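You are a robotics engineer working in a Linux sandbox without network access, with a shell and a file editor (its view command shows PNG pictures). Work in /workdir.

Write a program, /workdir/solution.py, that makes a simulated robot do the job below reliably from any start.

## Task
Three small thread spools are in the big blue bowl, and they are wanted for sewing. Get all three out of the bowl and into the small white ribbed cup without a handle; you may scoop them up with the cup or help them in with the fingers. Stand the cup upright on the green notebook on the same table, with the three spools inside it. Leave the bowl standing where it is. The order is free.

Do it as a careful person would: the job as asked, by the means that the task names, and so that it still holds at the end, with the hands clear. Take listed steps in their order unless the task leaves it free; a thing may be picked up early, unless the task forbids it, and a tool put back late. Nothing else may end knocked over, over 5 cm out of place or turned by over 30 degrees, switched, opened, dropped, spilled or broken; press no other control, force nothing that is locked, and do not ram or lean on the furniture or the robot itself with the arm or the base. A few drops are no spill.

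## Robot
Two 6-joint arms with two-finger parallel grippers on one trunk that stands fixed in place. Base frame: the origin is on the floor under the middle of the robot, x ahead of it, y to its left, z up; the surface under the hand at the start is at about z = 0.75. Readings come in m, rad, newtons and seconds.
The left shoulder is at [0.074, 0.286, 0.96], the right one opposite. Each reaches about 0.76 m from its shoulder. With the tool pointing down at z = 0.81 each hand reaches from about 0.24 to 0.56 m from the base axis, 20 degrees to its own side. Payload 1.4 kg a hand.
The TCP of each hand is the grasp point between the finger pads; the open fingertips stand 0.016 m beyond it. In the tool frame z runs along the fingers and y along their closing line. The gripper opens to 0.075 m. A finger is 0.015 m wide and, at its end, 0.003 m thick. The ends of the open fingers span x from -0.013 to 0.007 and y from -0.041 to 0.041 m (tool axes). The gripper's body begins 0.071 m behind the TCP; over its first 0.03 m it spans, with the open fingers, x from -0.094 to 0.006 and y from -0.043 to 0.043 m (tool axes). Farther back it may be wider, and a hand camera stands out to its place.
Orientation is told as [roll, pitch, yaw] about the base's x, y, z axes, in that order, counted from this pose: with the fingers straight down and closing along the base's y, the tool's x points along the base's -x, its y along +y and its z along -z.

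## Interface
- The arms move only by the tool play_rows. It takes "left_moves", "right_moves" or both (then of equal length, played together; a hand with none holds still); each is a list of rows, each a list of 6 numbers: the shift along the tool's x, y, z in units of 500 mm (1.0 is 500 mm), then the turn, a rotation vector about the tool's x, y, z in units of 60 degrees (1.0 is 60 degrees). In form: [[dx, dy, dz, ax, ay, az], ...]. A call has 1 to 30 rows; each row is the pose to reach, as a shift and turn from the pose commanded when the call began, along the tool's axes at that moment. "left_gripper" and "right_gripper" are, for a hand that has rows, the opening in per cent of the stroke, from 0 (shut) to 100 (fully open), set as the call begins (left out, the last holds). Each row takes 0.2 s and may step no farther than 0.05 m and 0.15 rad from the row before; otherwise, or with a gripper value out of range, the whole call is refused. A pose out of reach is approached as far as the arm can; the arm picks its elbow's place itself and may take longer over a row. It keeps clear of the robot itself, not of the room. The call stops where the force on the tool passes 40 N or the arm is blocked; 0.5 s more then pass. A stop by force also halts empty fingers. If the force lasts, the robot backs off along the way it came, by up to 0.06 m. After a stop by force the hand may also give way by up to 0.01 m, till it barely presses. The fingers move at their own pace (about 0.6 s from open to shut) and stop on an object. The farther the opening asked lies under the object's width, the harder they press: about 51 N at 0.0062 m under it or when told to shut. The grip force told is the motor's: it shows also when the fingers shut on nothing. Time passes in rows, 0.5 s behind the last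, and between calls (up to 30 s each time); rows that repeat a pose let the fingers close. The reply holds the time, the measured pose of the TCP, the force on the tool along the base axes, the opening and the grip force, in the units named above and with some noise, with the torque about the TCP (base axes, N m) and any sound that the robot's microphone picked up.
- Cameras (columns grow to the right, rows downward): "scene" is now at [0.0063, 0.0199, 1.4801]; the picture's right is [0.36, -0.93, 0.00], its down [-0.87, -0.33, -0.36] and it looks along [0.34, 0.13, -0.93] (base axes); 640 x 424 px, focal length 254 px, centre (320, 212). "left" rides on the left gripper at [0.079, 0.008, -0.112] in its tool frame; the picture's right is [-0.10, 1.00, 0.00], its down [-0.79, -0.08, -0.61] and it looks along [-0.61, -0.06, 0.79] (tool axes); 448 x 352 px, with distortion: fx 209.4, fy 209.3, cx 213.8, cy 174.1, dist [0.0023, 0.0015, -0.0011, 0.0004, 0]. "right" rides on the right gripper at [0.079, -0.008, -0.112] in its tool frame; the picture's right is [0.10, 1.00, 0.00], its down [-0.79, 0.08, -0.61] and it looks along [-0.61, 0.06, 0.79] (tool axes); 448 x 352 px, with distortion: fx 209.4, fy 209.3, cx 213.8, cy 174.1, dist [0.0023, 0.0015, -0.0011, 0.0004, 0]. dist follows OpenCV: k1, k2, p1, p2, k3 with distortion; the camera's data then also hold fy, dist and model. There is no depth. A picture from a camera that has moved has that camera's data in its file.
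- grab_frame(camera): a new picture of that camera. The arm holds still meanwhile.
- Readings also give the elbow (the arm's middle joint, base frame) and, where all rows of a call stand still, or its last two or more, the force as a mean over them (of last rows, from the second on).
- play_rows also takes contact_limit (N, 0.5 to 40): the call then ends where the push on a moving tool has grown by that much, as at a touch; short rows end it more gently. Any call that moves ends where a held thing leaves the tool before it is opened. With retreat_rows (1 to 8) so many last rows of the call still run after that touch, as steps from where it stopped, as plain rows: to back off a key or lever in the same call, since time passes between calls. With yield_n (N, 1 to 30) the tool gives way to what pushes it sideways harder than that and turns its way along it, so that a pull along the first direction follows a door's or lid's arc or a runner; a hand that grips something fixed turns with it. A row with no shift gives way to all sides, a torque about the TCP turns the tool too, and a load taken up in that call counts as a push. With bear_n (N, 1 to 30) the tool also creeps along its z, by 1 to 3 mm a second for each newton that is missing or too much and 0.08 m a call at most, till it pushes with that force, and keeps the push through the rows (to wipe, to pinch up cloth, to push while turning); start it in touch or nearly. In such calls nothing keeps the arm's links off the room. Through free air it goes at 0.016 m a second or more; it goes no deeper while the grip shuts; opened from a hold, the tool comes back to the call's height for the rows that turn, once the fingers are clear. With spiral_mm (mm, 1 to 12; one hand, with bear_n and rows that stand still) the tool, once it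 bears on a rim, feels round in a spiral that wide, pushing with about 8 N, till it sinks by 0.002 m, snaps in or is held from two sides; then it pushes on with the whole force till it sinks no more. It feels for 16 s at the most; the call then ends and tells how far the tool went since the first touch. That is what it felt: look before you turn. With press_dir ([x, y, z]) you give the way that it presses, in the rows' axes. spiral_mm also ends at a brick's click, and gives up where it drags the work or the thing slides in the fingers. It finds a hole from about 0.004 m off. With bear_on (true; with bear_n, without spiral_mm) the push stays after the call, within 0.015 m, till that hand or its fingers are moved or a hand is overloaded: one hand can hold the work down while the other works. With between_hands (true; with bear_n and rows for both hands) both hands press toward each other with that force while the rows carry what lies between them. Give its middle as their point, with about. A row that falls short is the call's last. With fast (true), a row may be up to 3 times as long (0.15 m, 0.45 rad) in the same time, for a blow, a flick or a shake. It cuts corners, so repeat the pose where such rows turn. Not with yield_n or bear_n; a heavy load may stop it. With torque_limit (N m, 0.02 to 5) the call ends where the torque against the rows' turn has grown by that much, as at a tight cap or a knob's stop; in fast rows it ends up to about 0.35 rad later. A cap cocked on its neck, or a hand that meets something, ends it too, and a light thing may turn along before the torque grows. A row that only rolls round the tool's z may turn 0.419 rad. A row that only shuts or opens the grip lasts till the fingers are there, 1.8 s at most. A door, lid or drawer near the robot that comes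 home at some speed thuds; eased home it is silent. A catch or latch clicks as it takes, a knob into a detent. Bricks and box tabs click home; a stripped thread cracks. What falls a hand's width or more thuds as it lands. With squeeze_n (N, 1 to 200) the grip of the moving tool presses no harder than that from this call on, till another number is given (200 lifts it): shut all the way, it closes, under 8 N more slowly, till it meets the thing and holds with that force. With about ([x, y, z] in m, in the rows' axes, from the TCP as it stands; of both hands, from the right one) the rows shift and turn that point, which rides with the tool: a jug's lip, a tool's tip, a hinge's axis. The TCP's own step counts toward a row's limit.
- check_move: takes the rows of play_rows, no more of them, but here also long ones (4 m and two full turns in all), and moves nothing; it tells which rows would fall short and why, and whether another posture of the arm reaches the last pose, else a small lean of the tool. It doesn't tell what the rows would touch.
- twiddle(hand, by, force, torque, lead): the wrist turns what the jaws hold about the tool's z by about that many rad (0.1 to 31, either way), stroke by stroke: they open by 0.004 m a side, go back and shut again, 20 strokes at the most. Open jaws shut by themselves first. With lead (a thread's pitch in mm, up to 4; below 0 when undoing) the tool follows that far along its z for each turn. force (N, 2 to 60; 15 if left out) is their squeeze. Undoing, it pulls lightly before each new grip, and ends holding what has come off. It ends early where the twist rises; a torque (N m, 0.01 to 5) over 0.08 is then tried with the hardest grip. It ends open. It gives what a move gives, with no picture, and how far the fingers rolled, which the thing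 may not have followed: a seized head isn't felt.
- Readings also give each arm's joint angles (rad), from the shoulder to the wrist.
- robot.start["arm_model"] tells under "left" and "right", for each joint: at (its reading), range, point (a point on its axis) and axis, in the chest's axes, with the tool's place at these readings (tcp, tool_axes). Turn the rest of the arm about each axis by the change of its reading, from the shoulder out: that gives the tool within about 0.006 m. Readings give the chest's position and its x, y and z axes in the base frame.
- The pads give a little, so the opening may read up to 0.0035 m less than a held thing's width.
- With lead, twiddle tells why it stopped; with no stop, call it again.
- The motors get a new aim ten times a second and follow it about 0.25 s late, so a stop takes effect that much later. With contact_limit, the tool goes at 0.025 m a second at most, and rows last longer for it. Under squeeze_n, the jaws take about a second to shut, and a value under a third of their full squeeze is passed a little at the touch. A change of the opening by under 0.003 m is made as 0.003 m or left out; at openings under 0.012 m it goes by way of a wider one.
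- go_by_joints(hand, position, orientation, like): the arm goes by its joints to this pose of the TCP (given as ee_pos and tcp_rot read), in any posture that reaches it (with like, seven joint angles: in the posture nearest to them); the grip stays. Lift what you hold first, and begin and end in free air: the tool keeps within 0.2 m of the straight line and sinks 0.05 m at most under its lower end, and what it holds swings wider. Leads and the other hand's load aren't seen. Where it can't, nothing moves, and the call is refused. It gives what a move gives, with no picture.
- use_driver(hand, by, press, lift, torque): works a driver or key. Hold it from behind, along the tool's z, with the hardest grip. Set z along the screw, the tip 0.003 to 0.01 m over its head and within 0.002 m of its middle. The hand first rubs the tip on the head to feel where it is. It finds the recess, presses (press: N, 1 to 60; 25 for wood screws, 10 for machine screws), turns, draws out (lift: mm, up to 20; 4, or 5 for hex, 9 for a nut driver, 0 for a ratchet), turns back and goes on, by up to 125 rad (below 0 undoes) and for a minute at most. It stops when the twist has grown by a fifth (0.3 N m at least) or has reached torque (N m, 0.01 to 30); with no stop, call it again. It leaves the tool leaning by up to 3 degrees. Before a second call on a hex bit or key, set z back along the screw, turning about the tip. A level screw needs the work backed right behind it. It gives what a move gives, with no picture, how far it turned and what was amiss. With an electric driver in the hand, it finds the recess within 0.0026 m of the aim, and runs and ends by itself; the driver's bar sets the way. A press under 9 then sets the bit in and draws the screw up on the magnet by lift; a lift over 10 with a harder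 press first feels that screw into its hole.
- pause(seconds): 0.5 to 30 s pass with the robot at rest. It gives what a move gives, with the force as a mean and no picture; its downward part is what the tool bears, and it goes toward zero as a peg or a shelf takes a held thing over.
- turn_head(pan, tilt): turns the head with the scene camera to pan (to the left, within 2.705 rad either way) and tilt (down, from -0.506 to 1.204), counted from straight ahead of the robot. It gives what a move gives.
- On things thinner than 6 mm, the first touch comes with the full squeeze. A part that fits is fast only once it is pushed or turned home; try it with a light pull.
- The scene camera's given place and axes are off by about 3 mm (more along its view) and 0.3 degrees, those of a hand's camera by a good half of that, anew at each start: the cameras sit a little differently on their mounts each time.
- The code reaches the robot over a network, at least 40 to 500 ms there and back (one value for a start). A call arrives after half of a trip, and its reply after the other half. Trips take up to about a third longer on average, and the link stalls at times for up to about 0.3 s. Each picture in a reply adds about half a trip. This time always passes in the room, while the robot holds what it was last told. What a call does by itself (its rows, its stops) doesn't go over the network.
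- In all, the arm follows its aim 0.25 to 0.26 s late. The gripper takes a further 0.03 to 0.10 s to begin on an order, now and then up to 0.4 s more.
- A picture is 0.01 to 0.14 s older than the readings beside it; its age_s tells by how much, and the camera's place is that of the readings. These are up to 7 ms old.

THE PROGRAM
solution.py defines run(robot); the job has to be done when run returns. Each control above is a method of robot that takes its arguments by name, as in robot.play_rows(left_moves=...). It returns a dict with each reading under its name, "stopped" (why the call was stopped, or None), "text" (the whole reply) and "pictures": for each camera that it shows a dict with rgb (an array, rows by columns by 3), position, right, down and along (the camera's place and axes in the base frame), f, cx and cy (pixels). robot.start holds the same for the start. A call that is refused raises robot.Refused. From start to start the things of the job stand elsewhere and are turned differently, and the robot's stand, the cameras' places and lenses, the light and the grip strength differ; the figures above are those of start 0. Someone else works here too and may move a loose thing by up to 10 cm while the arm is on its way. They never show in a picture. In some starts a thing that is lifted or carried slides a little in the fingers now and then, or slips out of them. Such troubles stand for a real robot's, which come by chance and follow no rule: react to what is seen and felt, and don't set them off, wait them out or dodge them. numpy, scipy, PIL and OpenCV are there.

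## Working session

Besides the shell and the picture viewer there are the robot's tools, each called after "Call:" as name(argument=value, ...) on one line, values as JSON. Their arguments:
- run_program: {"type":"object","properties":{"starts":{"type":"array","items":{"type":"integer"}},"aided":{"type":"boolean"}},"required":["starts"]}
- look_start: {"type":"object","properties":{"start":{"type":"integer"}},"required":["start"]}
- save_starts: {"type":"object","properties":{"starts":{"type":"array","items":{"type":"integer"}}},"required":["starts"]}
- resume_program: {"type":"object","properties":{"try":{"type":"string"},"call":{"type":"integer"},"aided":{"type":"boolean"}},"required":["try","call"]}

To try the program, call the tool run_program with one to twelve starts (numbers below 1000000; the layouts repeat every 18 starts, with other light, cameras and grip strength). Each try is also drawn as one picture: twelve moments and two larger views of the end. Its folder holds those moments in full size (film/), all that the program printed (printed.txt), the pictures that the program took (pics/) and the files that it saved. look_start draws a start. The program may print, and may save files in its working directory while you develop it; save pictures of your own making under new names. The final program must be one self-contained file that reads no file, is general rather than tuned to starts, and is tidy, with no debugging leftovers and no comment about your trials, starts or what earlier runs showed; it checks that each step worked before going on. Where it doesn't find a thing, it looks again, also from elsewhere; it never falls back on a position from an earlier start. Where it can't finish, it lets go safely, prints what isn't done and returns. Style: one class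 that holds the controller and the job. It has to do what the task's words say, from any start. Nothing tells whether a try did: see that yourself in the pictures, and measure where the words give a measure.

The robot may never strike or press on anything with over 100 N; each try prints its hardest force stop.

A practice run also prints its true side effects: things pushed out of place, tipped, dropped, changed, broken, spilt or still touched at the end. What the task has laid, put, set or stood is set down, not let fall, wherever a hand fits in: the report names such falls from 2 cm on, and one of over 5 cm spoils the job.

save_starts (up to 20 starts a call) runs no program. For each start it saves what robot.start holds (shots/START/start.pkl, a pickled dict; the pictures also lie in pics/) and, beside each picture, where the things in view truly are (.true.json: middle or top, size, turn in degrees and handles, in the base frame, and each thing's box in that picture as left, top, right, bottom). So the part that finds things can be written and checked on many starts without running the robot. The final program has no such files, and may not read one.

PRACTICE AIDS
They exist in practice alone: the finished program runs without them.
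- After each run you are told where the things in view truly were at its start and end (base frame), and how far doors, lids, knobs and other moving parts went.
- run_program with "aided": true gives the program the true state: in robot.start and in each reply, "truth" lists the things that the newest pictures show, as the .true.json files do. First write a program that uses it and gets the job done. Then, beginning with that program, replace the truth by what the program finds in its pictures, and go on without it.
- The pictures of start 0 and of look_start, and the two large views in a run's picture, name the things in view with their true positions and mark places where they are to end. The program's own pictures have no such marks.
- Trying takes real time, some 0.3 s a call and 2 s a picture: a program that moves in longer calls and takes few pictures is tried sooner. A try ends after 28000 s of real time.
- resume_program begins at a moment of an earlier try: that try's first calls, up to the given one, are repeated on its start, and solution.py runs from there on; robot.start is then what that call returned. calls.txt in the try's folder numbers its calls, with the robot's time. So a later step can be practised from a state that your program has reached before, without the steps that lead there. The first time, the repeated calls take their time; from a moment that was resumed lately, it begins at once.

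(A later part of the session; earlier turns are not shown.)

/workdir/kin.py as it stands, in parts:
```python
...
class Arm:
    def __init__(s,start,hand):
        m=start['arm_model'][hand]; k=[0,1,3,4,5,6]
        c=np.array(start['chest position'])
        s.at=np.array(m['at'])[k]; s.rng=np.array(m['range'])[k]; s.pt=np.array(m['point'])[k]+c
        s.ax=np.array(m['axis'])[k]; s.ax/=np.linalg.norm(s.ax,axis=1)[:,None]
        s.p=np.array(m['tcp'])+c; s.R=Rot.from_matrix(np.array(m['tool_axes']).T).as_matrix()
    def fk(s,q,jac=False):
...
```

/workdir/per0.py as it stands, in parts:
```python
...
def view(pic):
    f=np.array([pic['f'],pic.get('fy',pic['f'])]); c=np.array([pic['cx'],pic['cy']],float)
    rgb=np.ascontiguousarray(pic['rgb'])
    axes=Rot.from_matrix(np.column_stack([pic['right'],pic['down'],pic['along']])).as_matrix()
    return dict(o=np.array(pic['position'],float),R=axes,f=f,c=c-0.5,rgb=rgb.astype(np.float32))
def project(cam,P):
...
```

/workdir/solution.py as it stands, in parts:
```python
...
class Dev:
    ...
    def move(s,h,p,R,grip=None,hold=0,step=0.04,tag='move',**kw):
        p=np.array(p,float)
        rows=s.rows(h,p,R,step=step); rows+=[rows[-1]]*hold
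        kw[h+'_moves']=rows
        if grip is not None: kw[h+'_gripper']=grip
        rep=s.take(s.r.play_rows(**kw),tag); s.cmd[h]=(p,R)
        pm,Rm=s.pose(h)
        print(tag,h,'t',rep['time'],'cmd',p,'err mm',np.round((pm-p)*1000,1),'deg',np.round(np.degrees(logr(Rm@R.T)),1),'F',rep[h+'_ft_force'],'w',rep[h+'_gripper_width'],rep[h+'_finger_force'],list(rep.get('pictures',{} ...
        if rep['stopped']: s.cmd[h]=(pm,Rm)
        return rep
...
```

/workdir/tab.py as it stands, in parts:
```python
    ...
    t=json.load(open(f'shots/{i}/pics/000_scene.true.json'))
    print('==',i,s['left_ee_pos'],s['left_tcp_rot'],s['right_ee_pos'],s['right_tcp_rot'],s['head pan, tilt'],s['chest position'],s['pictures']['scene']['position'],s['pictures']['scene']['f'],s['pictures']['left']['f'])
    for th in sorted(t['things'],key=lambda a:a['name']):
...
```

View /tmp/m.png

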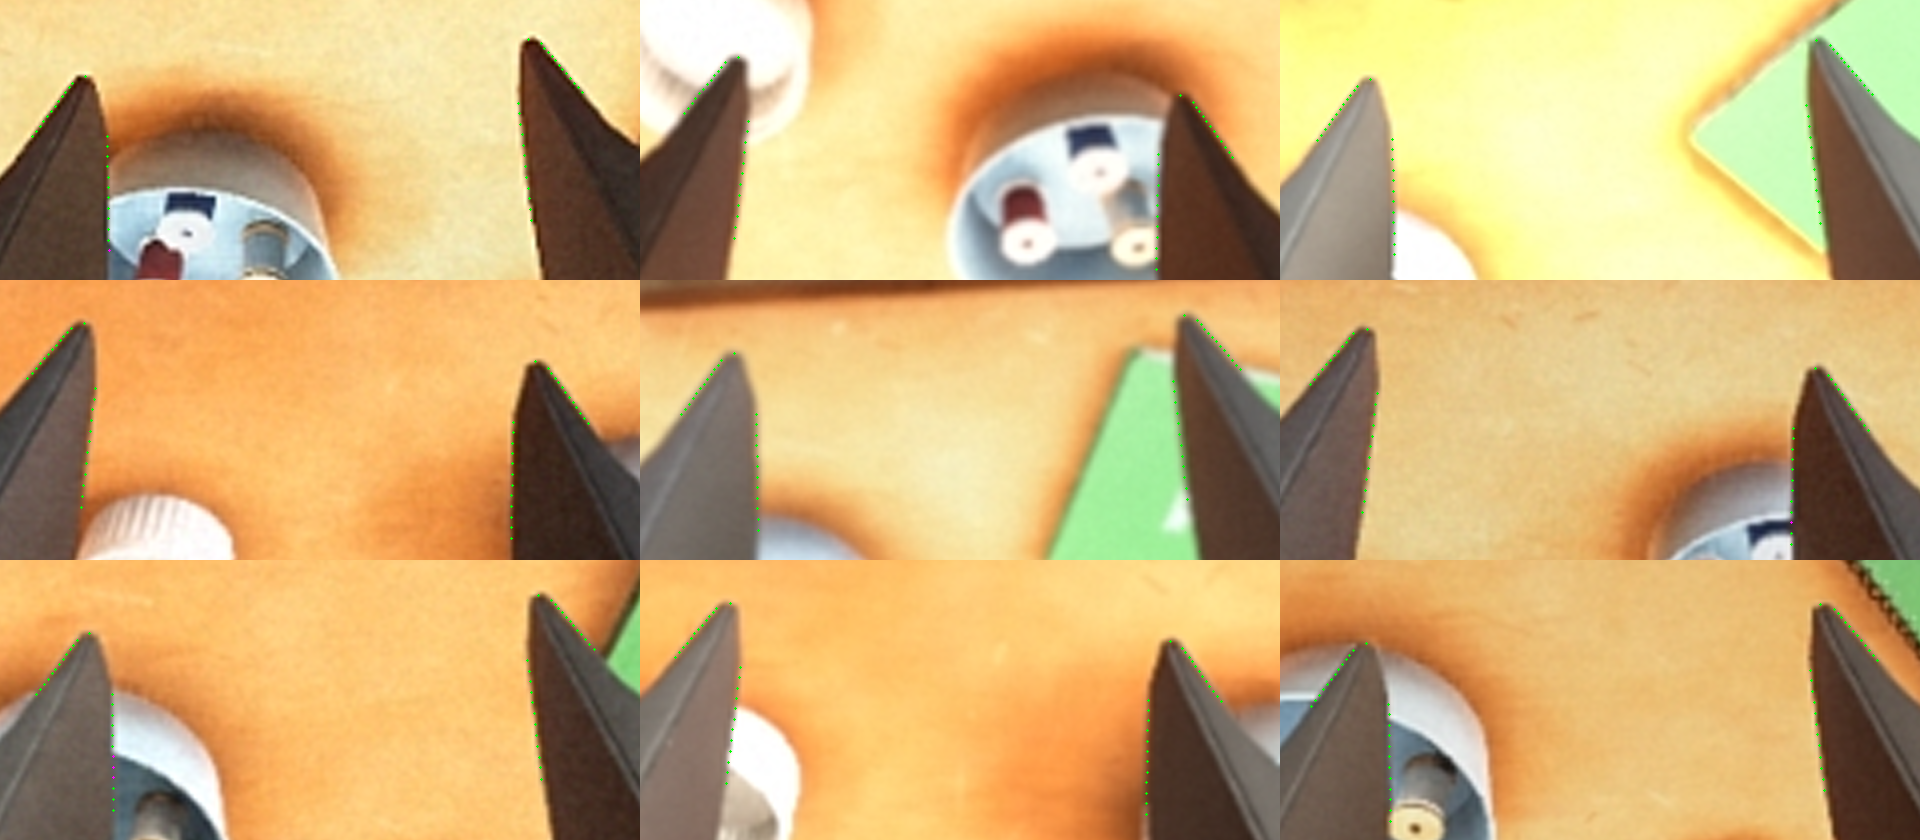

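```bash
mkdir -p /workdir/src; cd /workdir/src; cat > a_head.py <<'E'
"""Move three thread spools from the blue bowl into the white cup and stand the cup on the notebook.

The head camera maps the table. The empty cup is pinched by its wall and stood close to the bowl,
the spools are set into it one by one, and the filled cup is carried low over the table to the
notebook. Every fine move is measured in the hand camera against the rim of the bowl or the cup,
which also tells how far the hand truly is from where the motors read it.

Lengths are in metres and angles in radians, in the base frame unless a name says otherwise.
"""
import cv2
import numpy as np
from scipy.spatial.transform import Rotation

HANDS = ("left", "right")
UP = np.array([0.0, 0.0, 1.0])
TOOL_DOWN = np.diag([-1.0, 1.0, -1.0])
STROKE = 0.075
PINCH_POINT = np.array([-0.002, 0.0, 0.008])    # middle of the fingertips' faces, tool frame
CAMERA_POINT = np.array([0.085, 0.0, -0.12])    # middle of the hand camera's housing, tool frame

TABLE_Z = 0.75
NOTEBOOK_SIZE = np.array([0.155, 0.21])
NOTEBOOK_Z = TABLE_Z + 0.013
# Outer radius and height of the rim, inner radius at the floor, and height of the floor.
VESSELS = {
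    "bowl": {"radius": 0.075, "height": 0.063, "inner": 0.059, "floor": 0.004, "wall": 0.004},
    "cup": {"radius": 0.045, "height": 0.046, "inner": 0.038, "floor": 0.006, "wall": 0.007},
}
CUP, BOWL = VESSELS["cup"], VESSELS["bowl"]
SPOOL_COUNT = 3
SPOOL_RADIUS = 0.014
SPOOL_HALF = 0.0215
THREAD_RADIUS = 0.012
HOLE_RADIUS = 0.003
FLANGE = 0.003

TABLE_CELL = 0.004                              # the table map: cell size, corner and cells in x, y
TABLE_CORNER = np.array([0.16, -0.8])
TABLE_CELLS = (200, 400)


def turn(vector):
    """The rotation matrix of a rotation vector."""
    return cv2.Rodrigues(np.asarray(vector, float))[0]


def turn_vector(matrix):
    """The rotation vector of a rotation matrix."""
    return Rotation.from_matrix(matrix).as_rotvec()


def norm(vectors):
    return np.linalg.norm(vectors, axis=-1)


def unit(vectors):
    return vectors / (norm(vectors)[..., None] + 1e-12)


def turn_between(source, goal):
    """The smallest rotation that takes one unit vector to another."""
    axis = np.cross(source, goal)
    return turn(unit(axis) * np.arctan2(norm(axis), source @ goal))


def heading(angle):
    """Level unit vectors at these angles from the base's x."""
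    return np.stack([np.cos(angle), np.sin(angle), np.zeros_like(angle, float)], -1)


def bearing(vector):
    return np.arctan2(vector[..., 1], vector[..., 0])


def wrap(angle):
    return (angle + np.pi) % (2 * np.pi) - np.pi


def at_height(point, z):
    return np.array([point[0], point[1], z])


def tool_axes(yaw, tilt):
    """Tool axes with the jaws closing level and the fingers leaning by tilt from down toward yaw."""
    return turn(yaw * UP) @ turn([0.0, -tilt, 0.0]) @ TOOL_DOWN


def ring(radius, count):
    """Points and tangents of a level circle about the origin."""
    spokes = heading(np.arange(count) * 2 * np.pi / count)
    return radius * spokes, np.cross(UP, spokes)


def lattice(centre, span, step, rises=(0.0,)):
    """Points in a disc about centre, repeated at each of the rises."""
    ticks = np.arange(-round(span / step), round(span / step) + 1) * step
    offsets = np.stack(np.meshgrid(ticks, ticks, rises), -1).reshape(-1, 3)
    return centre + offsets[norm(offsets[:, :2]) <= span + 1e-9]


def peaks(points, scores, apart, count):
    """Indices of the best scoring points that keep a distance from each other."""
    scores, found = np.array(scores, float), []
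    while len(found) < count and np.isfinite(scores).any():
        found.append(int(np.argmax(scores)))
        scores[norm(points - points[found[-1]]) < apart] = -np.inf
    return found


def blur(image, sigma):
    return cv2.GaussianBlur(np.ascontiguousarray(image), (0, 0), sigma)


def project(view, points):
    """Pixel coordinates of points."""
    local = (np.asarray(points) - view["origin"]) @ view["axes"]
    return local[..., :2] / np.maximum(local[..., 2:], 1e-3) * view["focal"] + view["centre"]


def project_edges(view, points, tangents):
    """Pixels of edge points and their normals, which point out of a circle seen from above."""
    pixels = project(view, points)
    along = project(view, points + 1e-4 * tangents) - pixels
    return pixels, unit(np.stack([-along[..., 1], along[..., 0]], -1))


def sample(image, pixels):
    """Interpolated values of a float image, NaN outside it."""
    flat = np.clip(pixels, -9, 9999).reshape(-1, 2).astype(np.float32)
    padded = np.vstack([flat, np.zeros((-len(flat) % 1024, 2), np.float32)]).reshape(-1, 1024, 2)
    values = cv2.remap(image, padded, None, cv2.INTER_LINEAR, borderValue=(np.nan,) * 4)
    return values.reshape((-1,) + image.shape[2:])[:len(flat)].reshape(pixels.shape[:-1] + image.shape[2:])


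def fit_outline(view, image, outline, guess, spread, windows=(6, 4, 2.5, 2.5), faint=2.0):
    """Fit the parameters of outline(parameters) -> (points, tangents) to the edges of an image.

    In a grey image an edge has to get darker along its normal; in a colour image any change counts.
    The parameters are held to the guess within spread. Returns them, and for each point of the
    outline whether it lies on an edge.
    """
    guess, spread = np.array(guess, float), np.array(spread, float)
    fitted = guess.copy()
    for window in windows:
        pixels, normals = project_edges(view, *outline(fitted))
        steps = np.arange(-window, window + 0.01, 0.25)
        probes = pixels[:, None] + steps[:, None] * normals[:, None]
        half = 0.75 * normals[:, None]
        drop = np.nan_to_num(sample(image, probes - half) - sample(image, probes + half)) / 1.5
        if image.ndim == 3:
            drop = norm(drop) / np.sqrt(3)
        rows = np.arange(len(pixels))
        best = np.argmax(drop * (1 - 0.5 * (steps / window) ** 2), axis=1)
        for _ in range(3):
            near = np.clip(best[:, None] + [-1, 0, 1], 0, len(steps) - 1)
            best = near[rows, np.argmax(drop[rows[:, None], near], axis=1)]
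        strength, edges = drop[rows, best], probes[rows, best]
        found = (strength > faint) & (best > 0) & (best < len(steps) - 1)

        def misses(parameters):
            return np.sum((project(view, outline(parameters)[0]) - edges) * normals, axis=1)

        for _ in range(3):
            miss = misses(fitted)
            slope = np.column_stack([misses(fitted + d) - miss for d in 1e-5 * np.eye(len(guess))]) / 1e-5
            weight = found * np.clip(strength / (4 * faint), 0, 1) / (1 + (4 * miss / window) ** 2) ** 2
            stiffness = slope.T @ (weight[:, None] * slope) + np.diag(spread ** -2)
            pull = slope.T @ (weight * miss) + (fitted - guess) / spread ** 2
            fitted = fitted - np.linalg.solve(stiffness, pull)
    return fitted, found & (np.abs(misses(fitted)) < 1.0)


E
cat > b_motion.py <<'E'
class SpoolJob:
    """The controller of both arms, what they have seen of the table, and the job's steps.

    A pose is a pair of the TCP's position and the tool's axes. A spool is a pair of its centre and
    its axis. A vessel is known by the centre of its rim.
    """

    def __init__(self, robot):
        self.robot = robot
        self.readings = dict(robot.start)
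        self.chains = {hand: self.read_chain(hand) for hand in HANDS}
        self.shift = {hand: np.zeros(3) for hand in HANDS}      # true less read position
        self.lean = {hand: np.eye(3) for hand in HANDS}         # turns read axes into true ones
        self.mounts = {hand: [] for hand in HANDS}              # measured errors of the camera's place
        self.aim = {hand: self.read_pose(hand) for hand in HANDS}
        self.parked = {hand: False for hand in HANDS}
        self.rims = {"bowl": None, "cup": None}
        self.notebook = None                                    # centre and angle of the short side
        self.table = None                                       # maps: inside the edge, free of things
        self.packed = []                                        # spools in the cup, from its rim's centre

    # ------------------------------------------------------------------ the arms' geometry

    def read_chain(self, hand):
        model = self.readings["arm_model"][hand]
        chest = np.array(self.readings["chest position"])
        real = [i for i, (low, high) in enumerate(model["range"]) if high > low]
        chain = {key: np.array(model[key], float)[real] for key in ("at", "range", "point", "axis")}
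        chain["point"] += chest
        chain["tcp"] = chest + model["tcp"]
        chain["tool"] = Rotation.from_matrix(np.transpose(model["tool_axes"])).as_matrix()
        return chain

    def forward(self, hand, joints):
        """The pose at these joint angles, and its Jacobian."""
        chain = self.chains[hand]
        axes, origin, hinges, points = np.eye(3), np.zeros(3), [], []
        for axis, point, angle in zip(chain["axis"], chain["point"], joints - chain["at"]):
            hinges.append(axes @ axis)
            points.append(axes @ point + origin)
            axes = axes @ turn(axis * angle)
            origin = points[-1] - axes @ point
        position = axes @ chain["tcp"] + origin
        jacobian = np.hstack([np.cross(hinges, position - np.array(points)), hinges]).T
        return position, axes @ chain["tool"], jacobian

    def reaches(self, hand, position, axes):
        """Whether the arm gets to a pose with its elbow bent and its joints off their ends."""
        chain = self.chains[hand]
        low, high = chain["range"][:, 0] + 0.12, chain["range"][:, 1] - 0.12
        low[2] = 0.6
        joints = np.array([0.0, 0.7, 1.6, 0.6, np.pi / 2, 0.0])
        joints[0] = self.azimuth(hand, position) * chain["axis"][0, 2]
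        scale = np.array([1.0, 1.0, 1.0, 0.2, 0.2, 0.2])
        for _ in range(20):
            now, now_axes, jacobian = self.forward(hand, joints)
            error = scale * np.r_[position - now, cv2.Rodrigues(axes @ now_axes.T)[0].ravel()]
            if norm(error) < 1e-3:
                return True
            jacobian = scale[:, None] * jacobian
            step = jacobian.T @ np.linalg.solve(jacobian @ jacobian.T + 1e-4 * np.eye(6), error)
            joints = np.clip(joints + step / max(1.0, np.abs(step).max() / 0.5), low, high)
        return False

    def shoulder(self, hand):
        return self.chains[hand]["point"][0]

    def azimuth(self, hand, point):
        return bearing(point - self.shoulder(hand))

    def distance(self, hand, point):
        return norm((point - self.shoulder(hand))[..., :2])

    def easy_tilt(self, hand, point, least=0.2):
        """How far the fingers lean outward to work at a point without stretching the arm."""
        return float(np.clip((self.distance(hand, point) - 0.425) / 0.255, least, 0.85))

    # ------------------------------------------------------------------ moving

    def read_pose(self, hand):
        axes = Rotation.from_euler("xyz", self.readings[f"{hand}_tcp_rot"]).as_matrix() @ TOOL_DOWN
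        return np.array(self.readings[f"{hand}_ee_pos"]), axes

    def pose(self, hand):
        """The best estimate of the tool's true pose."""
        position, axes = self.read_pose(hand)
        return position + self.shift[hand], self.lean[hand] @ axes

    def width(self, hand):
        return self.readings[f"{hand}_gripper_width"]

    def play(self, hand, aims, step, opening=None):
        """Command the hand through these aims. Returns whether it got through without a stop."""
        poses, (last, last_axes) = [], self.aim[hand]
        for position, axes in aims:
            swing = turn_vector(axes @ last_axes.T)
            count = int(max(1, np.ceil(norm(position - last) / step), np.ceil(norm(swing) / 0.12)))
            poses += [(last + (position - last) * k / count, turn(swing * k / count) @ last_axes)
                      for k in range(1, count + 1)]
            last, last_axes = position, axes
        for first in range(0, len(poses), 30):
            batch, (start, start_axes) = poses[first:first + 30], self.aim[hand]
            rows = [np.r_[(position - start) @ start_axes / 0.5,
                          turn_vector(start_axes.T @ axes) / (np.pi / 3)].tolist()
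                    for position, axes in batch]
            order = {f"{hand}_moves": rows}
            if opening is not None:
                order[f"{hand}_gripper"] = float(np.clip(100 * opening / STROKE, 0, 100))
            self.readings.update(self.robot.play_rows(**order))
            self.parked[hand] = False
            self.aim[hand] = batch[-1]
            if self.readings["stopped"]:
                print(f"The {hand} hand was stopped: {self.readings['stopped']}")
                self.aim[hand] = self.read_pose(hand)
                return False
        return True

    def move(self, hand, poses, step=0.03, opening=None):
        """Go through these poses, to within the joints' friction."""
        aims = [(position - self.shift[hand], self.lean[hand].T @ axes) for position, axes in poses]
        return self.play(hand, aims, step, opening)

    def nudge(self, hand, offset, axes=None, step=0.012):
        """Shift the aim by an offset, and turn to the axes if they are given."""
        position, aim_axes = self.aim[hand]
        return self.play(hand, [(position + offset, aim_axes if axes is None else self.lean[hand].T @ axes)], step)

    def settle(self, hand, position, axes=None, within=0.001, tries=4):
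        """Go to a pose close by and work off what friction leaves, without pressing on an obstacle.

        Returns what is then left of the way.
        """
        for attempt in range(tries):
            error = position - self.pose(hand)[0]
            if norm(error[:2]) < within and abs(error[2]) < 1.5 * within and (attempt or axes is None):
                break
            if attempt and norm(self.aim[hand][0] - self.read_pose(hand)[0]) > 0.018:
                break
            if not self.nudge(hand, error, axes):
                break
        return position - self.pose(hand)[0]

    def grip(self, hand, opening):
        """Set the jaws' opening and return the width that they come to."""
        self.play(hand, [self.aim[hand]] * 3, 1.0, opening)
        return self.width(hand)

    def travel(self, hand, position, axes, opening=None):
        """Take the empty hand to a pose over the top of what stands on the table."""
        other = HANDS[1 - HANDS.index(hand)]
        self.park(other)
        return self.move(hand, self.arch(hand, position, axes), 0.04, opening)

    def arch(self, hand, position, axes):
        """Poses that lead up, round the shoulder and down again to a pose."""
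        start, start_axes = self.pose(hand)
        far = norm((position - start)[:2]) > 0.2
        height = TABLE_Z + (0.2 if far else 0.105)
        ends = [self.drawn_in(hand, at_height(end, max(end[2], height)), end_axes)
                for end, end_axes in ((start, start_axes), (position, axes))]
        if start[2] >= height - 0.01:
            ends[0] = start
        yaws = [self.azimuth(hand, end) + wrap(bearing(a[:, 1]) - np.pi / 2 - self.azimuth(hand, end))
                for end, a in zip(ends, (start_axes, axes))]
        first, last = (turn(-yaw * UP) @ a for yaw, a in zip(yaws, (start_axes, axes)))
        poses = [(at_height(start, max(start[2], TABLE_Z + 0.095)), start_axes)]
        for part in np.linspace(0, 1, 4 if far else 3):
            upright = turn(part * turn_vector(last @ first.T)) @ first
            between = turn((yaws[0] + part * (yaws[1] - yaws[0])) * UP) @ upright
            poses.append((self.drawn_in(hand, ends[0] + part * (ends[1] - ends[0]), between), between))
        poses.append((position, axes))
        return [pose for pose, before in zip(poses, [(start, start_axes)] + poses)
                if norm(pose[0] - before[0]) > 0.004 or not np.allclose(pose[1], before[1], atol=0.02)] or poses[-1:]

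    def drawn_in(self, hand, position, axes):
        """The position, drawn toward the shoulder as far as is needed to reach it."""
        inward = -heading(self.azimuth(hand, position))
        for back in np.arange(0, 0.16, 0.015):
            if self.reaches(hand, position + back * inward, axes):
                return position + back * inward
        return position

    def park(self, hand):
        """Swing the empty hand out of the head camera's view and of the other arm's way."""
        if not self.parked[hand]:
            yaw = np.sign(self.shoulder(hand)[1]) * 0.95
            position = at_height(self.shoulder(hand) + 0.27 * heading(yaw), TABLE_Z + 0.24)
            self.parked[hand] = self.move(hand, self.arch(hand, position, tool_axes(yaw, 0.0)), 0.045)

E
cat > c_vision.py <<'E'
    # ------------------------------------------------------------------ cameras

    def make_view(self, picture):
        """A pinhole view from a picture, placed where its camera is read to be."""
        focal = np.array([picture["f"], picture.get("fy", picture["f"])], float)
        centre = np.array([picture["cx"], picture["cy"]], float)
        rgb = np.ascontiguousarray(picture["rgb"])
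        if picture.get("dist") is not None:
            matrix = np.array([[focal[0], 0, centre[0]], [0, focal[1], centre[1]], [0, 0, 1]])
            maps = cv2.initUndistortRectifyMap(matrix, np.array(picture["dist"], float), None, matrix,
                                               rgb.shape[1::-1], cv2.CV_32FC1)
            rgb = cv2.remap(rgb, *maps, cv2.INTER_CUBIC, borderMode=cv2.BORDER_REPLICATE)
        axes = np.column_stack([picture["right"], picture["down"], picture["along"]])
        return {"origin": np.array(picture["position"], float), "axes": Rotation.from_matrix(axes).as_matrix(),
                "focal": focal, "centre": centre, "rgb": blur(rgb.astype(np.float32), 0.7)}

    def head_view(self):
        return self.make_view(self.robot.grab_frame(camera="scene")["pictures"]["scene"])

    def hand_view(self, hand, picture=None):
        """A view of the hand's camera, placed by the best estimate of the tool's pose."""
        view = self.make_view(picture or self.robot.grab_frame(camera=hand)["pictures"][hand])
        position, axes = self.read_pose(hand)
        view["origin"], view["axes"] = (view["origin"] - position) @ axes, axes.T @ view["axes"]
        if self.width(hand) > 0.04:
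            self.measure_mount(hand, view)
        if self.mounts[hand]:
            view["origin"] = view["origin"] - np.median(self.mounts[hand], axis=0)
        view["on_tool"] = view["origin"], view["axes"]
        self.place_view(hand, view)
        return view

    def place_view(self, hand, view):
        position, axes = self.pose(hand)
        view["origin"], view["axes"] = position + axes @ view["on_tool"][0], axes @ view["on_tool"][1]

    def measure_mount(self, hand, view):
        """Find the open fingertips in a view in the tool frame, to learn where the camera truly sits."""
        half, rise = self.width(hand) / 2, np.linspace(0.002, 0.018, 12)
        points, tangents = [], []
        for side in (1, -1):
            outer = np.column_stack([0.0056 + 0 * rise, side * (half + 0.0029 + 0.185 * rise), 0.016 - rise])
            inner = np.column_stack([-0.0044 - 0.87 * rise, side * (half + 0 * rise), 0.016 - rise])
            points += [outer, inner, [[0.0056, side * (half + 0.0015), 0.016]] * 3]
            tangents += [side * np.gradient(outer, axis=0), -side * np.gradient(inner, axis=0), [[0, 1, 0]] * 3]
        points, tangents = np.vstack(points), unit(np.vstack(tangents))
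        error, on_edge = fit_outline(view, view["rgb"].max(axis=2), lambda x: (points + x, tangents),
                                     np.zeros(3), [0.003] * 3, (8, 5, 3, 2.5))
        if on_edge.mean() > 0.85:
            self.mounts[hand].append(error)

    # ------------------------------------------------------------------ finding the bowl and the cup

    def rim_scores(self, view, kind, centres, sigma):
        """How well a rim would fit at each centre. Both rims are bluer than what lies around them."""
        blue = blur(view["rgb"][..., 2], sigma)
        slope = np.dstack([cv2.Sobel(blue, -1, 1, 0, scale=0.125), cv2.Sobel(blue, -1, 0, 1, scale=0.125)])
        slope /= norm(slope)[..., None] + 1.5
        points, tangents = ring(VESSELS[kind]["radius"], 36)
        pixels, normals = project_edges(view, centres[:, None] + points, tangents)
        fall = -np.nan_to_num(np.sum(sample(slope, pixels) * normals, axis=-1))
        return np.mean(np.maximum(fall, 0) ** 3, axis=1)

    def has_colour(self, view, kind, rim):
        """Whether the inside of a vessel at this place is light blue for the bowl, white for the cup."""
        colours = sample(view["rgb"], project(view, lattice(rim, 0.92 * VESSELS[kind]["radius"], 0.004)))
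        colours = colours[np.isfinite(colours[:, 0])]
        if len(colours) < 30:
            return False
        red, green, blue = colours.T
        if kind == "bowl":
            return np.mean((blue > 1.06 * red) & (green > 0.98 * red) & (green > 0.65 * blue)) > 0.25
        return np.mean((blue > 0.72 * red) & (blue < 1.15 * red) & (green < 1.12 * red) & (red > 110)) > 0.3

    def find_rim(self, view, kind, centres, spread, least=0.45):
        """The centre and the axis of the vessel's rim, sought about these centres, or None."""
        points, tangents = ring(VESSELS[kind]["radius"], 120)

        def outline(x):
            axes = turn([x[3], x[4], 0.0])
            return x[:3] + points @ axes.T, tangents @ axes.T

        best, best_support = None, least
        scores = self.rim_scores(view, kind, centres, 1.3)
        for index in peaks(centres, scores, 0.012, 5):
            if scores[index] < 0.5 * scores.max():
                break
            x, on_edge = fit_outline(view, view["rgb"][..., 2], outline, np.r_[centres[index], 0, 0], spread)
            if on_edge.mean() > best_support + 0.04 * (best is not None) and self.has_colour(view, kind, x[:3]):
                best, best_support = (x[:3], turn([x[3], x[4], 0.0]) @ UP), on_edge.mean()
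        return best

    def anchor(self, hand, view, kind, span=0.025):
        """Find a standing vessel in the hand's view and correct the hand's pose and the view by it.

        If the vessel is not where it was, its place is corrected instead. Returns whether it was seen.
        """
        spread, known = [0.02, 0.02, 0.02, 0.05, 0.05], self.rims[kind]
        found = self.find_rim(view, kind, lattice(known, span, 0.003, np.arange(-2, 3) * 0.006), spread)
        if found is None:
            found = self.find_rim(view, kind, lattice(known, 0.13, 0.004, (-0.008, 0, 0.008)), spread, 0.55)
        if found is None or found[1][2] < np.cos(0.2) or abs(found[0][2] - known[2]) > 0.035:
            return False
        level, position = turn_between(found[1], UP), self.pose(hand)[0]
        error = known - (position + level @ (found[0] - position))
        if norm(error[:2]) > 0.015:
            self.rims[kind] = known - at_height(error, 0.0)
            error[:2] = 0.0
        self.lean[hand] = level @ self.lean[hand]
        self.shift[hand] = self.shift[hand] + error
        self.place_view(hand, view)
        return True

    # ------------------------------------------------------------------ mapping the table

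    def table_points(self, z):
        cells = np.stack(np.meshgrid(*map(np.arange, TABLE_CELLS), indexing="ij"), -1)
        return np.dstack([TABLE_CORNER + TABLE_CELL * cells, np.full(TABLE_CELLS, z)])

    def top_view(self, view, z):
        """The red, green and blue of the table map's cells at a height."""
        return np.moveaxis(np.nan_to_num(sample(view["rgb"], project(view, self.table_points(z)))), -1, 0)

    def largest_patch(self, mask, trim):
        mask = cv2.morphologyEx(mask.astype(np.uint8), cv2.MORPH_OPEN, np.ones((trim, trim), np.uint8))
        count, labels, stats, _ = cv2.connectedComponentsWithStats(mask)
        return labels == 1 + np.argmax(stats[1:, cv2.CC_STAT_AREA]) if count > 1 else mask > 0

    def map_table(self, view):
        """Measure, for each cell, how far it lies inside the table's edge and from things on it."""
        red, green, blue = self.top_view(view, TABLE_Z)
        orange = (red > 1.45 * blue) & (red >= 0.98 * green)
        if orange.sum() < 5000:
            return False
        bright = red > 0.72 * np.median(red[orange])
        top = self.largest_patch(orange & bright, 5)
        hull = cv2.convexHull(cv2.findNonZero(top.astype(np.uint8)))
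        inside = cv2.fillConvexPoly(np.zeros(TABLE_CELLS, np.uint8), hull, 1)
        things = ~((orange & (red > 0.45 * np.median(red[top]))) | ((red > 235) & (green > 235)))
        things &= cv2.erode(inside, np.ones((7, 7), np.uint8)) > 0
        self.table = {"inside": TABLE_CELL * cv2.distanceTransform(inside, cv2.DIST_L2, 5), "things": things}
        return True

    def on_map(self, field, points):
        """A table map's values at these points."""
        cells = (points[..., :2] - TABLE_CORNER) / TABLE_CELL
        return np.nan_to_num(sample(field, cells[..., ::-1]))

    def find_notebook(self, view):
        """The centre and the short side's angle of the green notebook, or None."""
        red, green, blue = self.top_view(view, NOTEBOOK_Z)
        cover = self.largest_patch((green > 1.1 * red) & (green > 1.1 * blue) & (green > 70), 3)
        if cover.sum() * TABLE_CELL ** 2 < 0.45 * NOTEBOOK_SIZE.prod():
            return None
        points = self.table_points(NOTEBOOK_Z)[cover][:, :2].astype(np.float32)
        centre, size, angle = cv2.minAreaRect(points)
        if np.abs(np.sort(size) - NOTEBOOK_SIZE).max() > 0.025:
            return None
        return at_height(centre, NOTEBOOK_Z), np.radians(angle) + np.pi / 2 * (size[0] > size[1])

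    def notebook_margin(self, points):
        """How far points lie inside the notebook's edge; negative outside."""
        centre, angle = self.notebook
        beyond = np.abs((points - centre) @ turn(angle * UP))[..., :2] - NOTEBOOK_SIZE / 2
        return -norm(np.maximum(beyond, 0)) - np.minimum(beyond.max(axis=-1), 0)

    def find_vessel(self, view, kind):
        """The rim's centre of a vessel anywhere on the near part of the table, or None."""
        centres = self.table_points(TABLE_Z)[self.table["inside"] > 0.015]
        centres = centres[(centres[:, 0] < 0.78) & (np.abs(centres[:, 1]) < 0.62)]
        centres[:, 2] += VESSELS[kind]["height"] + (NOTEBOOK_Z - TABLE_Z) * (self.notebook_margin(centres) > 0)
        if kind == "cup":
            centres = centres[norm((centres - self.rims["bowl"])[:, :2]) > 0.1]
        found = self.find_rim(view, kind, centres, [0.01, 0.01, 1e-4, 1e-4, 1e-4], 0.35)
        return None if found is None else found[0]

    def survey(self):
        """Clear the view and map the table, the notebook, the bowl and the cup."""
        for hand in HANDS:
            self.park(hand)
        for pan, tilt in ((0.0, 1.05), (-0.35, 1.15), (0.35, 1.15), (0.0, 0.85)):
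            if norm(np.subtract(self.readings["head pan, tilt"], (pan, tilt))) > 0.02:
                self.readings.update(self.robot.turn_head(pan=pan, tilt=tilt))
            view = self.head_view()
            notebook = self.find_notebook(view) if self.map_table(view) else None
            if notebook is None:
                continue
            self.notebook = notebook
            for kind in ("bowl", "cup"):
                rim = self.find_vessel(view, kind)
                if rim is None:
                    break
                self.rims[kind] = rim
            else:
                return view
        raise RuntimeError("the notebook, the bowl and the cup were not all found")

    # ------------------------------------------------------------------ finding spools

    def spool_points(self, view, centres, axes, along, radius, angle):
        """Points and tangents on spools: along the axis toward the camera, at an angle from the front."""
        sight = view["origin"] - centres
        axes = axes * np.where(np.sum(axes * sight, axis=-1) < 0, -1, 1)[..., None]
        side = unit(np.cross(axes, sight))
        axes, side, front = (v[..., None, :] for v in (axes, side, np.cross(side, axes)))
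        along, radius, angle = (np.asarray(v, float)[:, None] for v in np.broadcast_arrays(along, radius, angle))
        points = centres[..., None, :] + along * axes + radius * (np.cos(angle) * front + np.sin(angle) * side)
        return points, np.cos(angle) * side - np.sin(angle) * front, axes

    def spool_outline(self, view, centres, axes):
        """The visible edges of spools: the hole, the flanges and the sides of the thread."""
        front, inner = np.linspace(-1.3, 1.3, 12), SPOOL_HALF - FLANGE
        parts = [(SPOOL_HALF, HOLE_RADIUS, np.linspace(0, 2 * np.pi, 12, endpoint=False)),
                 (SPOOL_HALF, SPOOL_RADIUS, np.pi + np.linspace(-1.7, 1.7, 16)),
                 (inner, SPOOL_RADIUS, front), (-inner, THREAD_RADIUS, front), (-SPOOL_HALF, SPOOL_RADIUS, front),
                 (np.linspace(-0.015, 0.007, 8), THREAD_RADIUS, 1.48),
                 (np.linspace(-0.015, 0.007, 8), THREAD_RADIUS, -1.48)]
        table = np.hstack([np.broadcast_arrays(*part) for part in parts])
        points, tangents, axes = self.spool_points(view, centres, axes, *table)
        tangents[..., -16:, :] = axes
        return points, tangents

    def hole_scores(self, view, centres, axes):
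        """How clearly a dark hole in a light, even flange shows on the near end of each spool."""
        spokes = np.linspace(0, 2 * np.pi, 10, endpoint=False)
        radii = np.r_[np.full(10, 0.0012), np.full(10, 0.0065), np.full(10, 0.0105)]
        points = self.spool_points(view, centres, axes, SPOOL_HALF, radii, np.tile(spokes, 3))[0]
        grey = sample(np.ascontiguousarray(view["rgb"].mean(axis=2)), project(view, points))
        flange = np.sort(grey[..., 10:], axis=-1)
        return np.nan_to_num((flange[..., 1] - grey[..., :10].mean(axis=-1)) / (flange[..., -2] + 20), nan=-1.0)

    def fit_spool(self, view, spool, spread, swing=1e-4):
        """Refine a spool's pose. Returns it and the share of its outline that shows."""
        centre, axis = spool

        def outline(x):
            return self.spool_outline(view, x[:3], turn(x[3:]) @ axis)

        x, on_edge = fit_outline(view, view["rgb"], outline, np.r_[centre, 0, 0, 0],
                                 np.r_[spread, np.broadcast_to(swing, 3)], (3, 2, 2), 2.5)
        return (x[:3], turn(x[3:]) @ axis), on_edge.mean()

    def standing_spools(self, view, kind):
        """The spools that stand upright in a vessel."""
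        vessel, rim = VESSELS[kind], self.rims[kind]
        middle = at_height(rim, rim[2] - vessel["height"] + vessel["floor"] + SPOOL_HALF)
        centres = lattice(middle, vessel["inner"] - 0.008, 0.001)
        scores = self.hole_scores(view, centres, UP)
        spools = []
        for index in peaks(centres, scores, 0.022, SPOOL_COUNT):
            if scores[index] > 0.04:
                spool, shown = self.fit_spool(view, (centres[index], UP), [0.001, 0.001, 1e-4])
                if shown > 0.25:
                    spools.append(spool)
        return spools

    def held_spool(self, hand, view, expected):
        """The spool between the fingers in the tool frame, sought about where it is expected, or None."""
        position, axes = self.pose(hand)
        ticks = np.arange(-0.012, 0.0121, 0.001)
        offsets = np.stack(np.meshgrid(ticks, (-0.001, 0, 0.001), ticks), -1).reshape(-1, 3)
        centre, axis = expected
        centres = position + (centre * [1, 0, 1] + offsets) @ axes.T
        scores = self.hole_scores(view, centres, axes @ axis) - 4 * norm(offsets)
        spool, shown = self.fit_spool(view, (centres[np.argmax(scores)], axes @ axis), [0.003] * 3, 0.04)
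        if shown < 0.45:
            return None
        return (spool[0] - position) @ axes, spool[1] @ axes

E
cat > d_job.py <<'E'
    # ------------------------------------------------------------------ planning

    def hand_points(self, opening):
        """Points on the fingers, the gripper's body and the camera, in the tool frame."""
        points = [CAMERA_POINT + 0.02 * (2 * np.array(corner) - 1) for corner in np.ndindex(2, 2, 2)]
        for rise, thickness in ((0, 0.003), (0.007, 0.004), (0.014, 0.0055), (0.021, 0.007), (0.028, 0.01),
                                (0.036, 0.014), (0.047, 0.021), (0.06, 0.028)):
            for x in np.linspace(0.006, -0.004 - rise, 5):
                for y in (opening / 2, opening / 2 + thickness):
                    points += [(x, y, 0.016 - rise), (x, -y, 0.016 - rise)]
        return np.array(points)

    def wall_gap(self, points, kind):
        """The distance of points from a vessel's wall."""
        vessel, rim = VESSELS[kind], self.rims[kind]
        half = vessel["wall"] / 2
        top = np.array([vessel["radius"] - half, -half])
        down = np.array([vessel["inner"] + half, vessel["floor"] - vessel["height"]]) - top
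        offset = np.stack([norm((points - rim)[..., :2]), points[..., 2] - rim[2]], -1) - top
        return norm(offset - np.clip(offset @ down / (down @ down), 0, 1)[..., None] * down) - half

    def spool_gap(self, points, spool):
        """The distance of points from a spool; negative inside it."""
        along = (points - spool[0]) @ spool[1]
        across = norm(points - spool[0] - along[..., None] * spool[1])
        beyond = np.stack([np.abs(along) - SPOOL_HALF, across - SPOOL_RADIUS], -1)
        return norm(np.maximum(beyond, 0)) + np.minimum(beyond.max(axis=-1), 0)

    def hand_gap(self, pose, opening, spools, kinds=("bowl", "cup")):
        """How close the hand at a pose comes to these spools and vessels."""
        points = pose[0] + self.hand_points(opening) @ pose[1].T
        gaps = [self.wall_gap(points, kind) for kind in kinds] + [self.spool_gap(points, s) for s in spools]
        return min(gap.min() for gap in gaps)

    def first_reachable(self, hand, options, lift):
        """Of (cost, pose, ...) options, the cheapest whose pose can be reached, also when lifted."""
        for option in sorted(options, key=lambda option: option[0]):
            position, axes = option[1]
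            if self.reaches(hand, position + lift * UP, axes) and self.reaches(hand, position, axes):
                return option
        return None

    def room(self):
        """A map of how far the cup's centre is from anything that the carried cup could touch."""
        points = self.table_points(TABLE_Z)
        things = self.table["things"] & (self.notebook_margin(points) < -0.02)
        for kind, vessel in VESSELS.items():
            things &= norm((points - self.table[kind])[..., :2]) > vessel["radius"] + 0.06
        things = cv2.morphologyEx(things.astype(np.uint8), cv2.MORPH_OPEN, np.ones((2, 2), np.uint8))
        room = TABLE_CELL * cv2.distanceTransform(1 - things, cv2.DIST_L2, 5)
        from_bowl = norm((points - self.rims["bowl"])[..., :2]) - BOWL["radius"]
        return (np.minimum(room, from_bowl) - CUP["radius"]).astype(np.float32)

    def loading_place(self):
        """A free place on the table, near the bowl and within easy reach of both hands."""
        points = self.table_points(TABLE_Z)[::2, ::2].reshape(-1, 3)
        slack = np.minimum.reduce([self.on_map(self.room(), points) - 0.004,
                                   self.on_map(self.table["inside"], points) - CUP["radius"] + 0.012,
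                                   -self.notebook_margin(points) - CUP["radius"]])
        cost = 20 * np.maximum(0.018 - slack, 0) + norm((points - self.rims["bowl"])[:, :2])
        for hand, easy in (("right", 0.44), ("left", 0.5)):
            distance = self.distance(hand, points)
            cost += 2 * np.maximum(distance - easy, 0) + 2 * np.maximum(0.33 - distance, 0)
        return points[np.argmin(cost)]

    def cup_route(self, start, goal):
        """Points from start to goal along which the cup stays over the table and clear of things."""
        bends = lattice((start + goal) / 2, 0.3, 0.012)
        parts = np.linspace(0, 1, 30)[:, None, None]
        tracks = np.concatenate([(1 - parts) ** 2 * start + 2 * parts * (1 - parts) * bends + parts ** 2 * goal])
        tight = np.maximum(0.025 - self.on_map(self.room(), tracks), 0)
        overhang = np.maximum(0.04 - self.on_map(self.table["inside"], tracks), 0)
        length = norm(np.diff(tracks, axis=0)).sum(axis=0)
        cost = length + 3000 * np.mean(tight ** 2, axis=0) + 1000 * np.mean(overhang ** 2, axis=0)
        return tracks[[0, 5, 10, 15, 20, 25, 29], np.argmin(cost)]

    def packed_spools(self):
        return [(self.rims["cup"] + centre, axis) for centre, axis in self.packed]

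    def next_slot(self, hand):
        """Where the next spool is to stand, from the cup's centre, leaving room for the rest and a finger."""
        rim, random = self.rims["cup"], np.random.default_rng(0)
        side = heading(self.azimuth("left", rim) + np.pi / 2)
        gap = bearing(-side if side @ (self.rims["bowl"] - rim) > 0 else side)
        count = max(1, SPOOL_COUNT - len(self.packed))
        angles = random.uniform(-np.pi, np.pi, (40000, count))
        slots = heading(angles) * random.uniform(0.018, 0.0215, (40000, count, 1))
        height = CUP["floor"] - CUP["height"] + SPOOL_HALF
        slack = [CUP["inner"] + 0.001 - SPOOL_RADIUS - norm(slots).max(axis=1)]
        slack += [norm(slots[:, i] - slots[:, j]) - 2 * SPOOL_RADIUS for i in range(count) for j in range(i)]
        slack += [(self.spool_gap(slots + height * UP, spool) - SPOOL_RADIUS).min(axis=1) for spool in self.packed]
        finger = 0.03 - SPOOL_RADIUS - (slots @ heading(gap)).max(axis=1)
        best = slots[np.argmax(np.min(slack, axis=0) + 0.3 * np.minimum(finger - 0.01, 0))]
        return best[np.argmin(best @ heading(gap))] + height * UP

    # ------------------------------------------------------------------ looking closely

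    def look_into(self, hand, kind, swing=0.0):
        """Take the empty hand to where it sees a whole vessel. Returns the corrected view, or None."""
        for _ in range(2):
            rim = self.rims[kind]
            back = VESSELS[kind]["radius"] * 0.6
            yaw = self.azimuth(hand, rim) + swing
            axes = tool_axes(yaw, self.easy_tilt(hand, rim - (back - 0.02) * heading(yaw), 0.1))
            position = self.drawn_in(hand, rim - back * heading(yaw) + 0.075 * UP, axes)
            self.travel(hand, position, axes, 0.05)
            view = self.hand_view(hand)
            if not self.anchor(hand, view, kind):
                return None
            if norm(self.rims[kind] - rim) < 0.025:
                break
        return view

    # ------------------------------------------------------------------ moving the cup

    def plan_pinch(self, hand, goal):
        """The pose in which to pinch the cup's wall, with the room that the fingers then have."""
        rim, spools, options = self.rims["cup"], self.packed_spools(), []
        azimuth = self.azimuth(hand, rim)
        least = max(self.easy_tilt(hand, rim, 0.25), self.easy_tilt(hand, goal, 0.25))
        for swing in np.arange(-1.6, 1.61, 0.1):
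            for side in (1, -1):
                for tilt in (least, least + 0.12, least + 0.25):
                    axes = tool_axes(azimuth + swing, tilt)
                    outward = side * axes[:, 1]
                    position = rim + 0.041 * outward - 0.013 * UP - axes @ PINCH_POINT
                    gap = self.hand_gap((position, axes), 0.016, spools, ("bowl",))
                    cost = 400 * max(0.012 - gap, 0) + 0.6 * abs(swing) + 2 * (tilt - least)
                    cost += 5 * (self.distance(hand, position) - self.distance(hand, rim))
                    options.append((cost, (position, axes), gap))
        return self.first_reachable(hand, options, 0.055)

    def take_cup(self, hand, goal):
        """Pinch the cup's wall. Returns whether the wall is between the fingers."""
        if self.look_into(hand, "cup") is None:
            return False
        plan = self.plan_pinch(hand, goal)
        if plan is None:
            return False
        offset, axes = plan[1][0] - self.rims["cup"], plan[1][1]
        self.travel(hand, self.rims["cup"] + offset + 0.055 * UP, axes, 0.016)
        for rise in (0.03, 0.0):
            rim = self.rims["cup"]
            if not self.anchor(hand, self.hand_view(hand), "cup", 0.015) or norm(self.rims["cup"] - rim) > 0:
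                return False
            left = self.settle(hand, rim + offset + rise * UP, axes)
        if norm(left) > 0.006:
            self.nudge(hand, 0.05 * UP)
            return False
        return 0.002 < self.grip(hand, 0.0) < 0.014

    def carry_cup(self, hand, goal):
        """Take the cup to a place on the table or the notebook and stand it there."""
        if not self.take_cup(hand, goal):
            self.let_go(hand, 0.016)
            return False
        start, (position, axes) = self.rims["cup"], self.pose(hand)
        offset, rest = position - start, goal + CUP["height"] * UP
        height = max(start[2], rest[2]) + 0.018
        self.settle(hand, at_height(start, height) + offset, within=0.003, tries=3)
        view = self.hand_view(hand)
        print("held cup", self.find_rim(view, "cup", lattice(self.pose(hand)[0] - offset, 0.02, 0.003, (-0.01, 0, 0.01)), [0.02, 0.02, 0.02, 0.1, 0.1]), self.pose(hand)[0] - offset)
        lag = self.aim[hand][0] - self.read_pose(hand)[0]
        poses = []
        for point in self.cup_route(at_height(start, height), at_height(goal, height))[1:]:
            swing = turn((self.azimuth(hand, point) - self.azimuth(hand, start)) * UP)
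            poses.append((point + swing @ offset + 0.7 * at_height((0, 0), lag[2]), swing @ axes))
        self.move(hand, poses, 0.02)
        offset = swing @ offset
        view = self.hand_view(hand)
        print("held cup", self.find_rim(view, "cup", lattice(self.pose(hand)[0] - offset, 0.02, 0.003, (-0.01, 0, 0.01)), [0.02, 0.02, 0.02, 0.1, 0.1]), self.pose(hand)[0] - offset)
        print(self.settle(hand, rest + offset - 0.01 * UP, within=0.002))
        self.rims["cup"] = at_height(self.pose(hand)[0] - offset, rest[2])
        self.packed = [(swing @ centre, swing @ axis) for centre, axis in self.packed]
        self.let_go(hand, 0.016)
        return True

    def let_go(self, hand, opening):
        """Open the jaws and rise straight up."""
        self.grip(hand, opening)
        position, axes = self.pose(hand)
        self.move(hand, [(position + 0.055 * UP, axes)], 0.015)

    # ------------------------------------------------------------------ moving spools

    def plan_pick(self, hand, spool, others):
        """The pose in which to take a standing spool by its top."""
        centre, options = spool[0], []
        azimuth, least = self.azimuth(hand, centre), self.easy_tilt(hand, centre, 0.25)
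        for swing in np.arange(-1.6, 1.61, 0.2):
            for tilt in (least, least + 0.1, least + 0.2):
                axes = tool_axes(azimuth + swing, tilt)
                position = centre + (SPOOL_HALF - 0.01) * UP - axes @ PINCH_POINT
                gap = self.hand_gap((position, axes), 0.04, others)
                options.append((300 * max(0.006 - gap, 0) + 0.5 * abs(swing) + 3 * (tilt - least), (position, axes), gap))
        return self.first_reachable(hand, options, 0.078)

    def pick_spool(self, hand):
        """Take a spool from the bowl. Returns it in the tool frame, or None."""
        view = self.look_into(hand, "bowl")
        spools = [] if view is None else self.standing_spools(view, "bowl")
        plans = [(self.plan_pick(hand, spool, [s for s in spools if s is not spool]), spool) for spool in spools]
        plans = [(plan, spool) for plan, spool in plans if plan is not None]
        if not plans:
            return None
        plan, spool = min(plans, key=lambda pair: pair[0][0])
        print(len(spools), "spools", spool[0], "gap", plan[2])
        offset, axes = plan[1][0] - spool[0], plan[1][1]
        self.travel(hand, spool[0] + offset + 0.055 * UP, axes, 0.0405)
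        for rise in (0.026, 0.0):
            view = self.hand_view(hand)
            if not self.anchor(hand, view, "bowl", 0.015):
                return None
            near = [s for s in self.standing_spools(view, "bowl") if norm(s[0] - spool[0]) < 0.012]
            if not near:
                return None
            spool = near[0]
            left = self.settle(hand, spool[0] + offset + rise * UP, axes, 0.0015)
        if norm(left) > 0.006 or not 0.02 < self.grip(hand, 0.0) < 0.032:
            self.let_go(hand, 0.04)
            return None
        position, axes = self.pose(hand)
        return (spool[0] - position) @ axes * [1, 0, 1], UP @ axes

    def plan_place(self, hand, held, slot):
        """The pose in which the held spool stands in its slot."""
        target, spools, options = self.rims["cup"] + slot, self.packed_spools(), []
        tilt = np.arctan2(-held[1][0], -held[1][2])
        for swing in np.arange(-1.8, 1.81, 0.1):
            axes = tool_axes(self.azimuth(hand, target) + swing, tilt)
            position = target - axes @ held[0]
            gap = self.hand_gap((position, axes), 0.037, spools)
            options.append((300 * max(0.006 - gap, 0) + 0.5 * abs(swing), (position, axes), gap))
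        return self.first_reachable(hand, options, 0.075)

    def place_spool(self, hand, held):
        """Lift the held spool out of the bowl and stand it in the cup."""
        slot = self.next_slot(hand)
        plan = self.plan_place(hand, held, slot)
        print("slot", slot, "gap", plan[2], "held", held)
        position, axes = self.pose(hand)
        self.move(hand, [(position + 0.078 * UP, axes)], 0.02)
        axes = plan[1][1]
        self.move(hand, [(at_height(plan[1][0], position[2] + 0.078), axes), (plan[1][0] + 0.058 * UP, axes)], 0.025)
        for rise in (0.05, 0.028, -0.001):
            view = self.hand_view(hand)
            seen = self.anchor(hand, view, "cup", 0.015)
            found = self.held_spool(hand, view, held)
            print("seen", seen, "held", found)
            held = found or held
            position = self.rims["cup"] + slot + rise * UP - self.pose(hand)[1] @ held[0]
            left = self.settle(hand, position, axes)
            print("left", left)
        self.let_go(hand, 0.037)
        view = self.look_into(hand, "cup")
        self.packed = [(centre - self.rims["cup"], axis) for centre, axis in self.standing_spools(view, "cup")]
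        print("packed", [c for c, a in self.packed])

    # ------------------------------------------------------------------ the job

    def run(self):
        for hand in HANDS:
            self.hand_view(hand, self.robot.start["pictures"][hand])
        self.survey()
        self.table.update(self.rims)
        print(self.rims, self.notebook)
        place = self.loading_place()
        print("place", place)
        self.carry_cup("right", place)
        for _ in range(3):
            held = self.pick_spool("right")
            if held is not None:
                self.place_spool("right", held)
        self.carry_cup("left", self.notebook[0])
        self.survey()
        print(self.rims, self.notebook)


def run(robot):
    SpoolJob(robot).run()
E
cat > z_dev.py <<'E'


# ---- development wrapper (not part of the final program) ----
import pickle, traceback
np.set_printoptions(precision=4, suppress=True, linewidth=200)
class _Rec:
    def __init__(s, robot): s.r = robot; s.start = robot.start; s.Refused = robot.Refused; s.log = []
    def __getattr__(s, name):
        def call(**kw):
            rep = getattr(s.r, name)(**kw)
            keep = dict(rep)
            keep['pictures'] = {k: {**v, 'rgb': cv2.imencode('.png', v['rgb'])[1]} for k, v in rep['pictures'].items()}
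            s.log.append((name, kw, keep)); return rep
        return call
def run(robot):
    rec = _Rec(robot)
    try:
        SpoolJob(rec).run()
    except Exception:
        print(traceback.format_exc())
    finally:
        pickle.dump((robot.start, rec.log), open('log.pkl', 'wb'))
E
cd ..; cat > build.sh <<'E'
#!/bin/bash
cd /workdir; cat src/[a-y]_*.py > job.py
if [ "$1" = final ]; then cp job.py solution.py; else cat job.py src/z_dev.py > solution.py; fi
E
chmod +x build.sh; ./build.sh; cat > t_survey.py <<'E'
import pickle,numpy as np,cv2,time,json
from job import *
np.set_printoptions(precision=4,suppress=True)
class R: pass
tiles=[]
for s in (0,1,16,17):
    r=R(); r.start=pickle.load(open(f'shots/{s}/start.pkl','rb')); j=SpoolJob(r)
    log=pickle.load(open(f'runs/003_start{s}/log.pkl','rb'))
    pics=[rep['pictures']['scene'] for t,rep in log if 'scene' in rep['pictures']]
    tr={t['name']:t['centre'] for t in json.load(open(f'shots/{s}/pics/000_scene.true.json'))['things']}
    for pic in pics[:2]:
        t=time.time(); v=j.make_view(pic); j.map_table(v); j.notebook=j.find_notebook(v)
        for k in ('bowl','cup'): j.rims[k]=j.find_vessel(v,k)
        j.table.update(j.rims)
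        pl=j.loading_place()
        print(s,(j.notebook[0]-tr['notebook'])[:2],(j.rims['bowl']-tr['washing bowl'])[:2],(j.rims['cup']-tr['sorting dish'])[:2],pl,time.time()-t)
    im=np.dstack(j.top_view(v,TABLE_Z)[::-1]).astype(np.uint8).copy()
    im[(j.table['inside']>0)&(j.table['inside']<0.005)]=(0,255,0); im[np.abs(j.room())<0.002]=(255,0,0)
    for a,b in ((j.rims['cup'],pl),(pl,j.notebook[0])):
        for p in j.cup_route(a,b): cv2.circle(im,tuple(np.round((p[:2]-TABLE_CORNER)/TABLE_CELL).astype(int)[::-1].tolist()),2,(0,0,255),-1)
    tiles.append(cv2.resize(im[::-1,::-1],None,fx=2,fy=2))
    t=time.time();p=j.plan_pinch('right',pl);print(p[0],p[1][0],p[2],time.time()-t)
cv2.imwrite('/tmp/m.png',np.vstack([np.hstack(tiles[:2]),np.hstack(tiles[2:])]))
E
python3 t_survey.py
```

```text
Traceback (most recent call last):
  File "/workdir/t_survey.py", line 13, in <module>
    for k in ('bowl','cup'): j.rims[k]=j.find_vessel(v,k)
                                       ~~~~~~~~~~~~~^^^^^
  File "/workdir/job.py", line 534, in find_vessel
    centres = centres[norm((centres - self.rims["bowl"])[:, :2]) > 0.1]
                            ~~~~~~~~^~~~~~~~~~~~~~~~~~~
TypeError: unsupported operand type(s) for -: 'float' and 'NoneType'
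```

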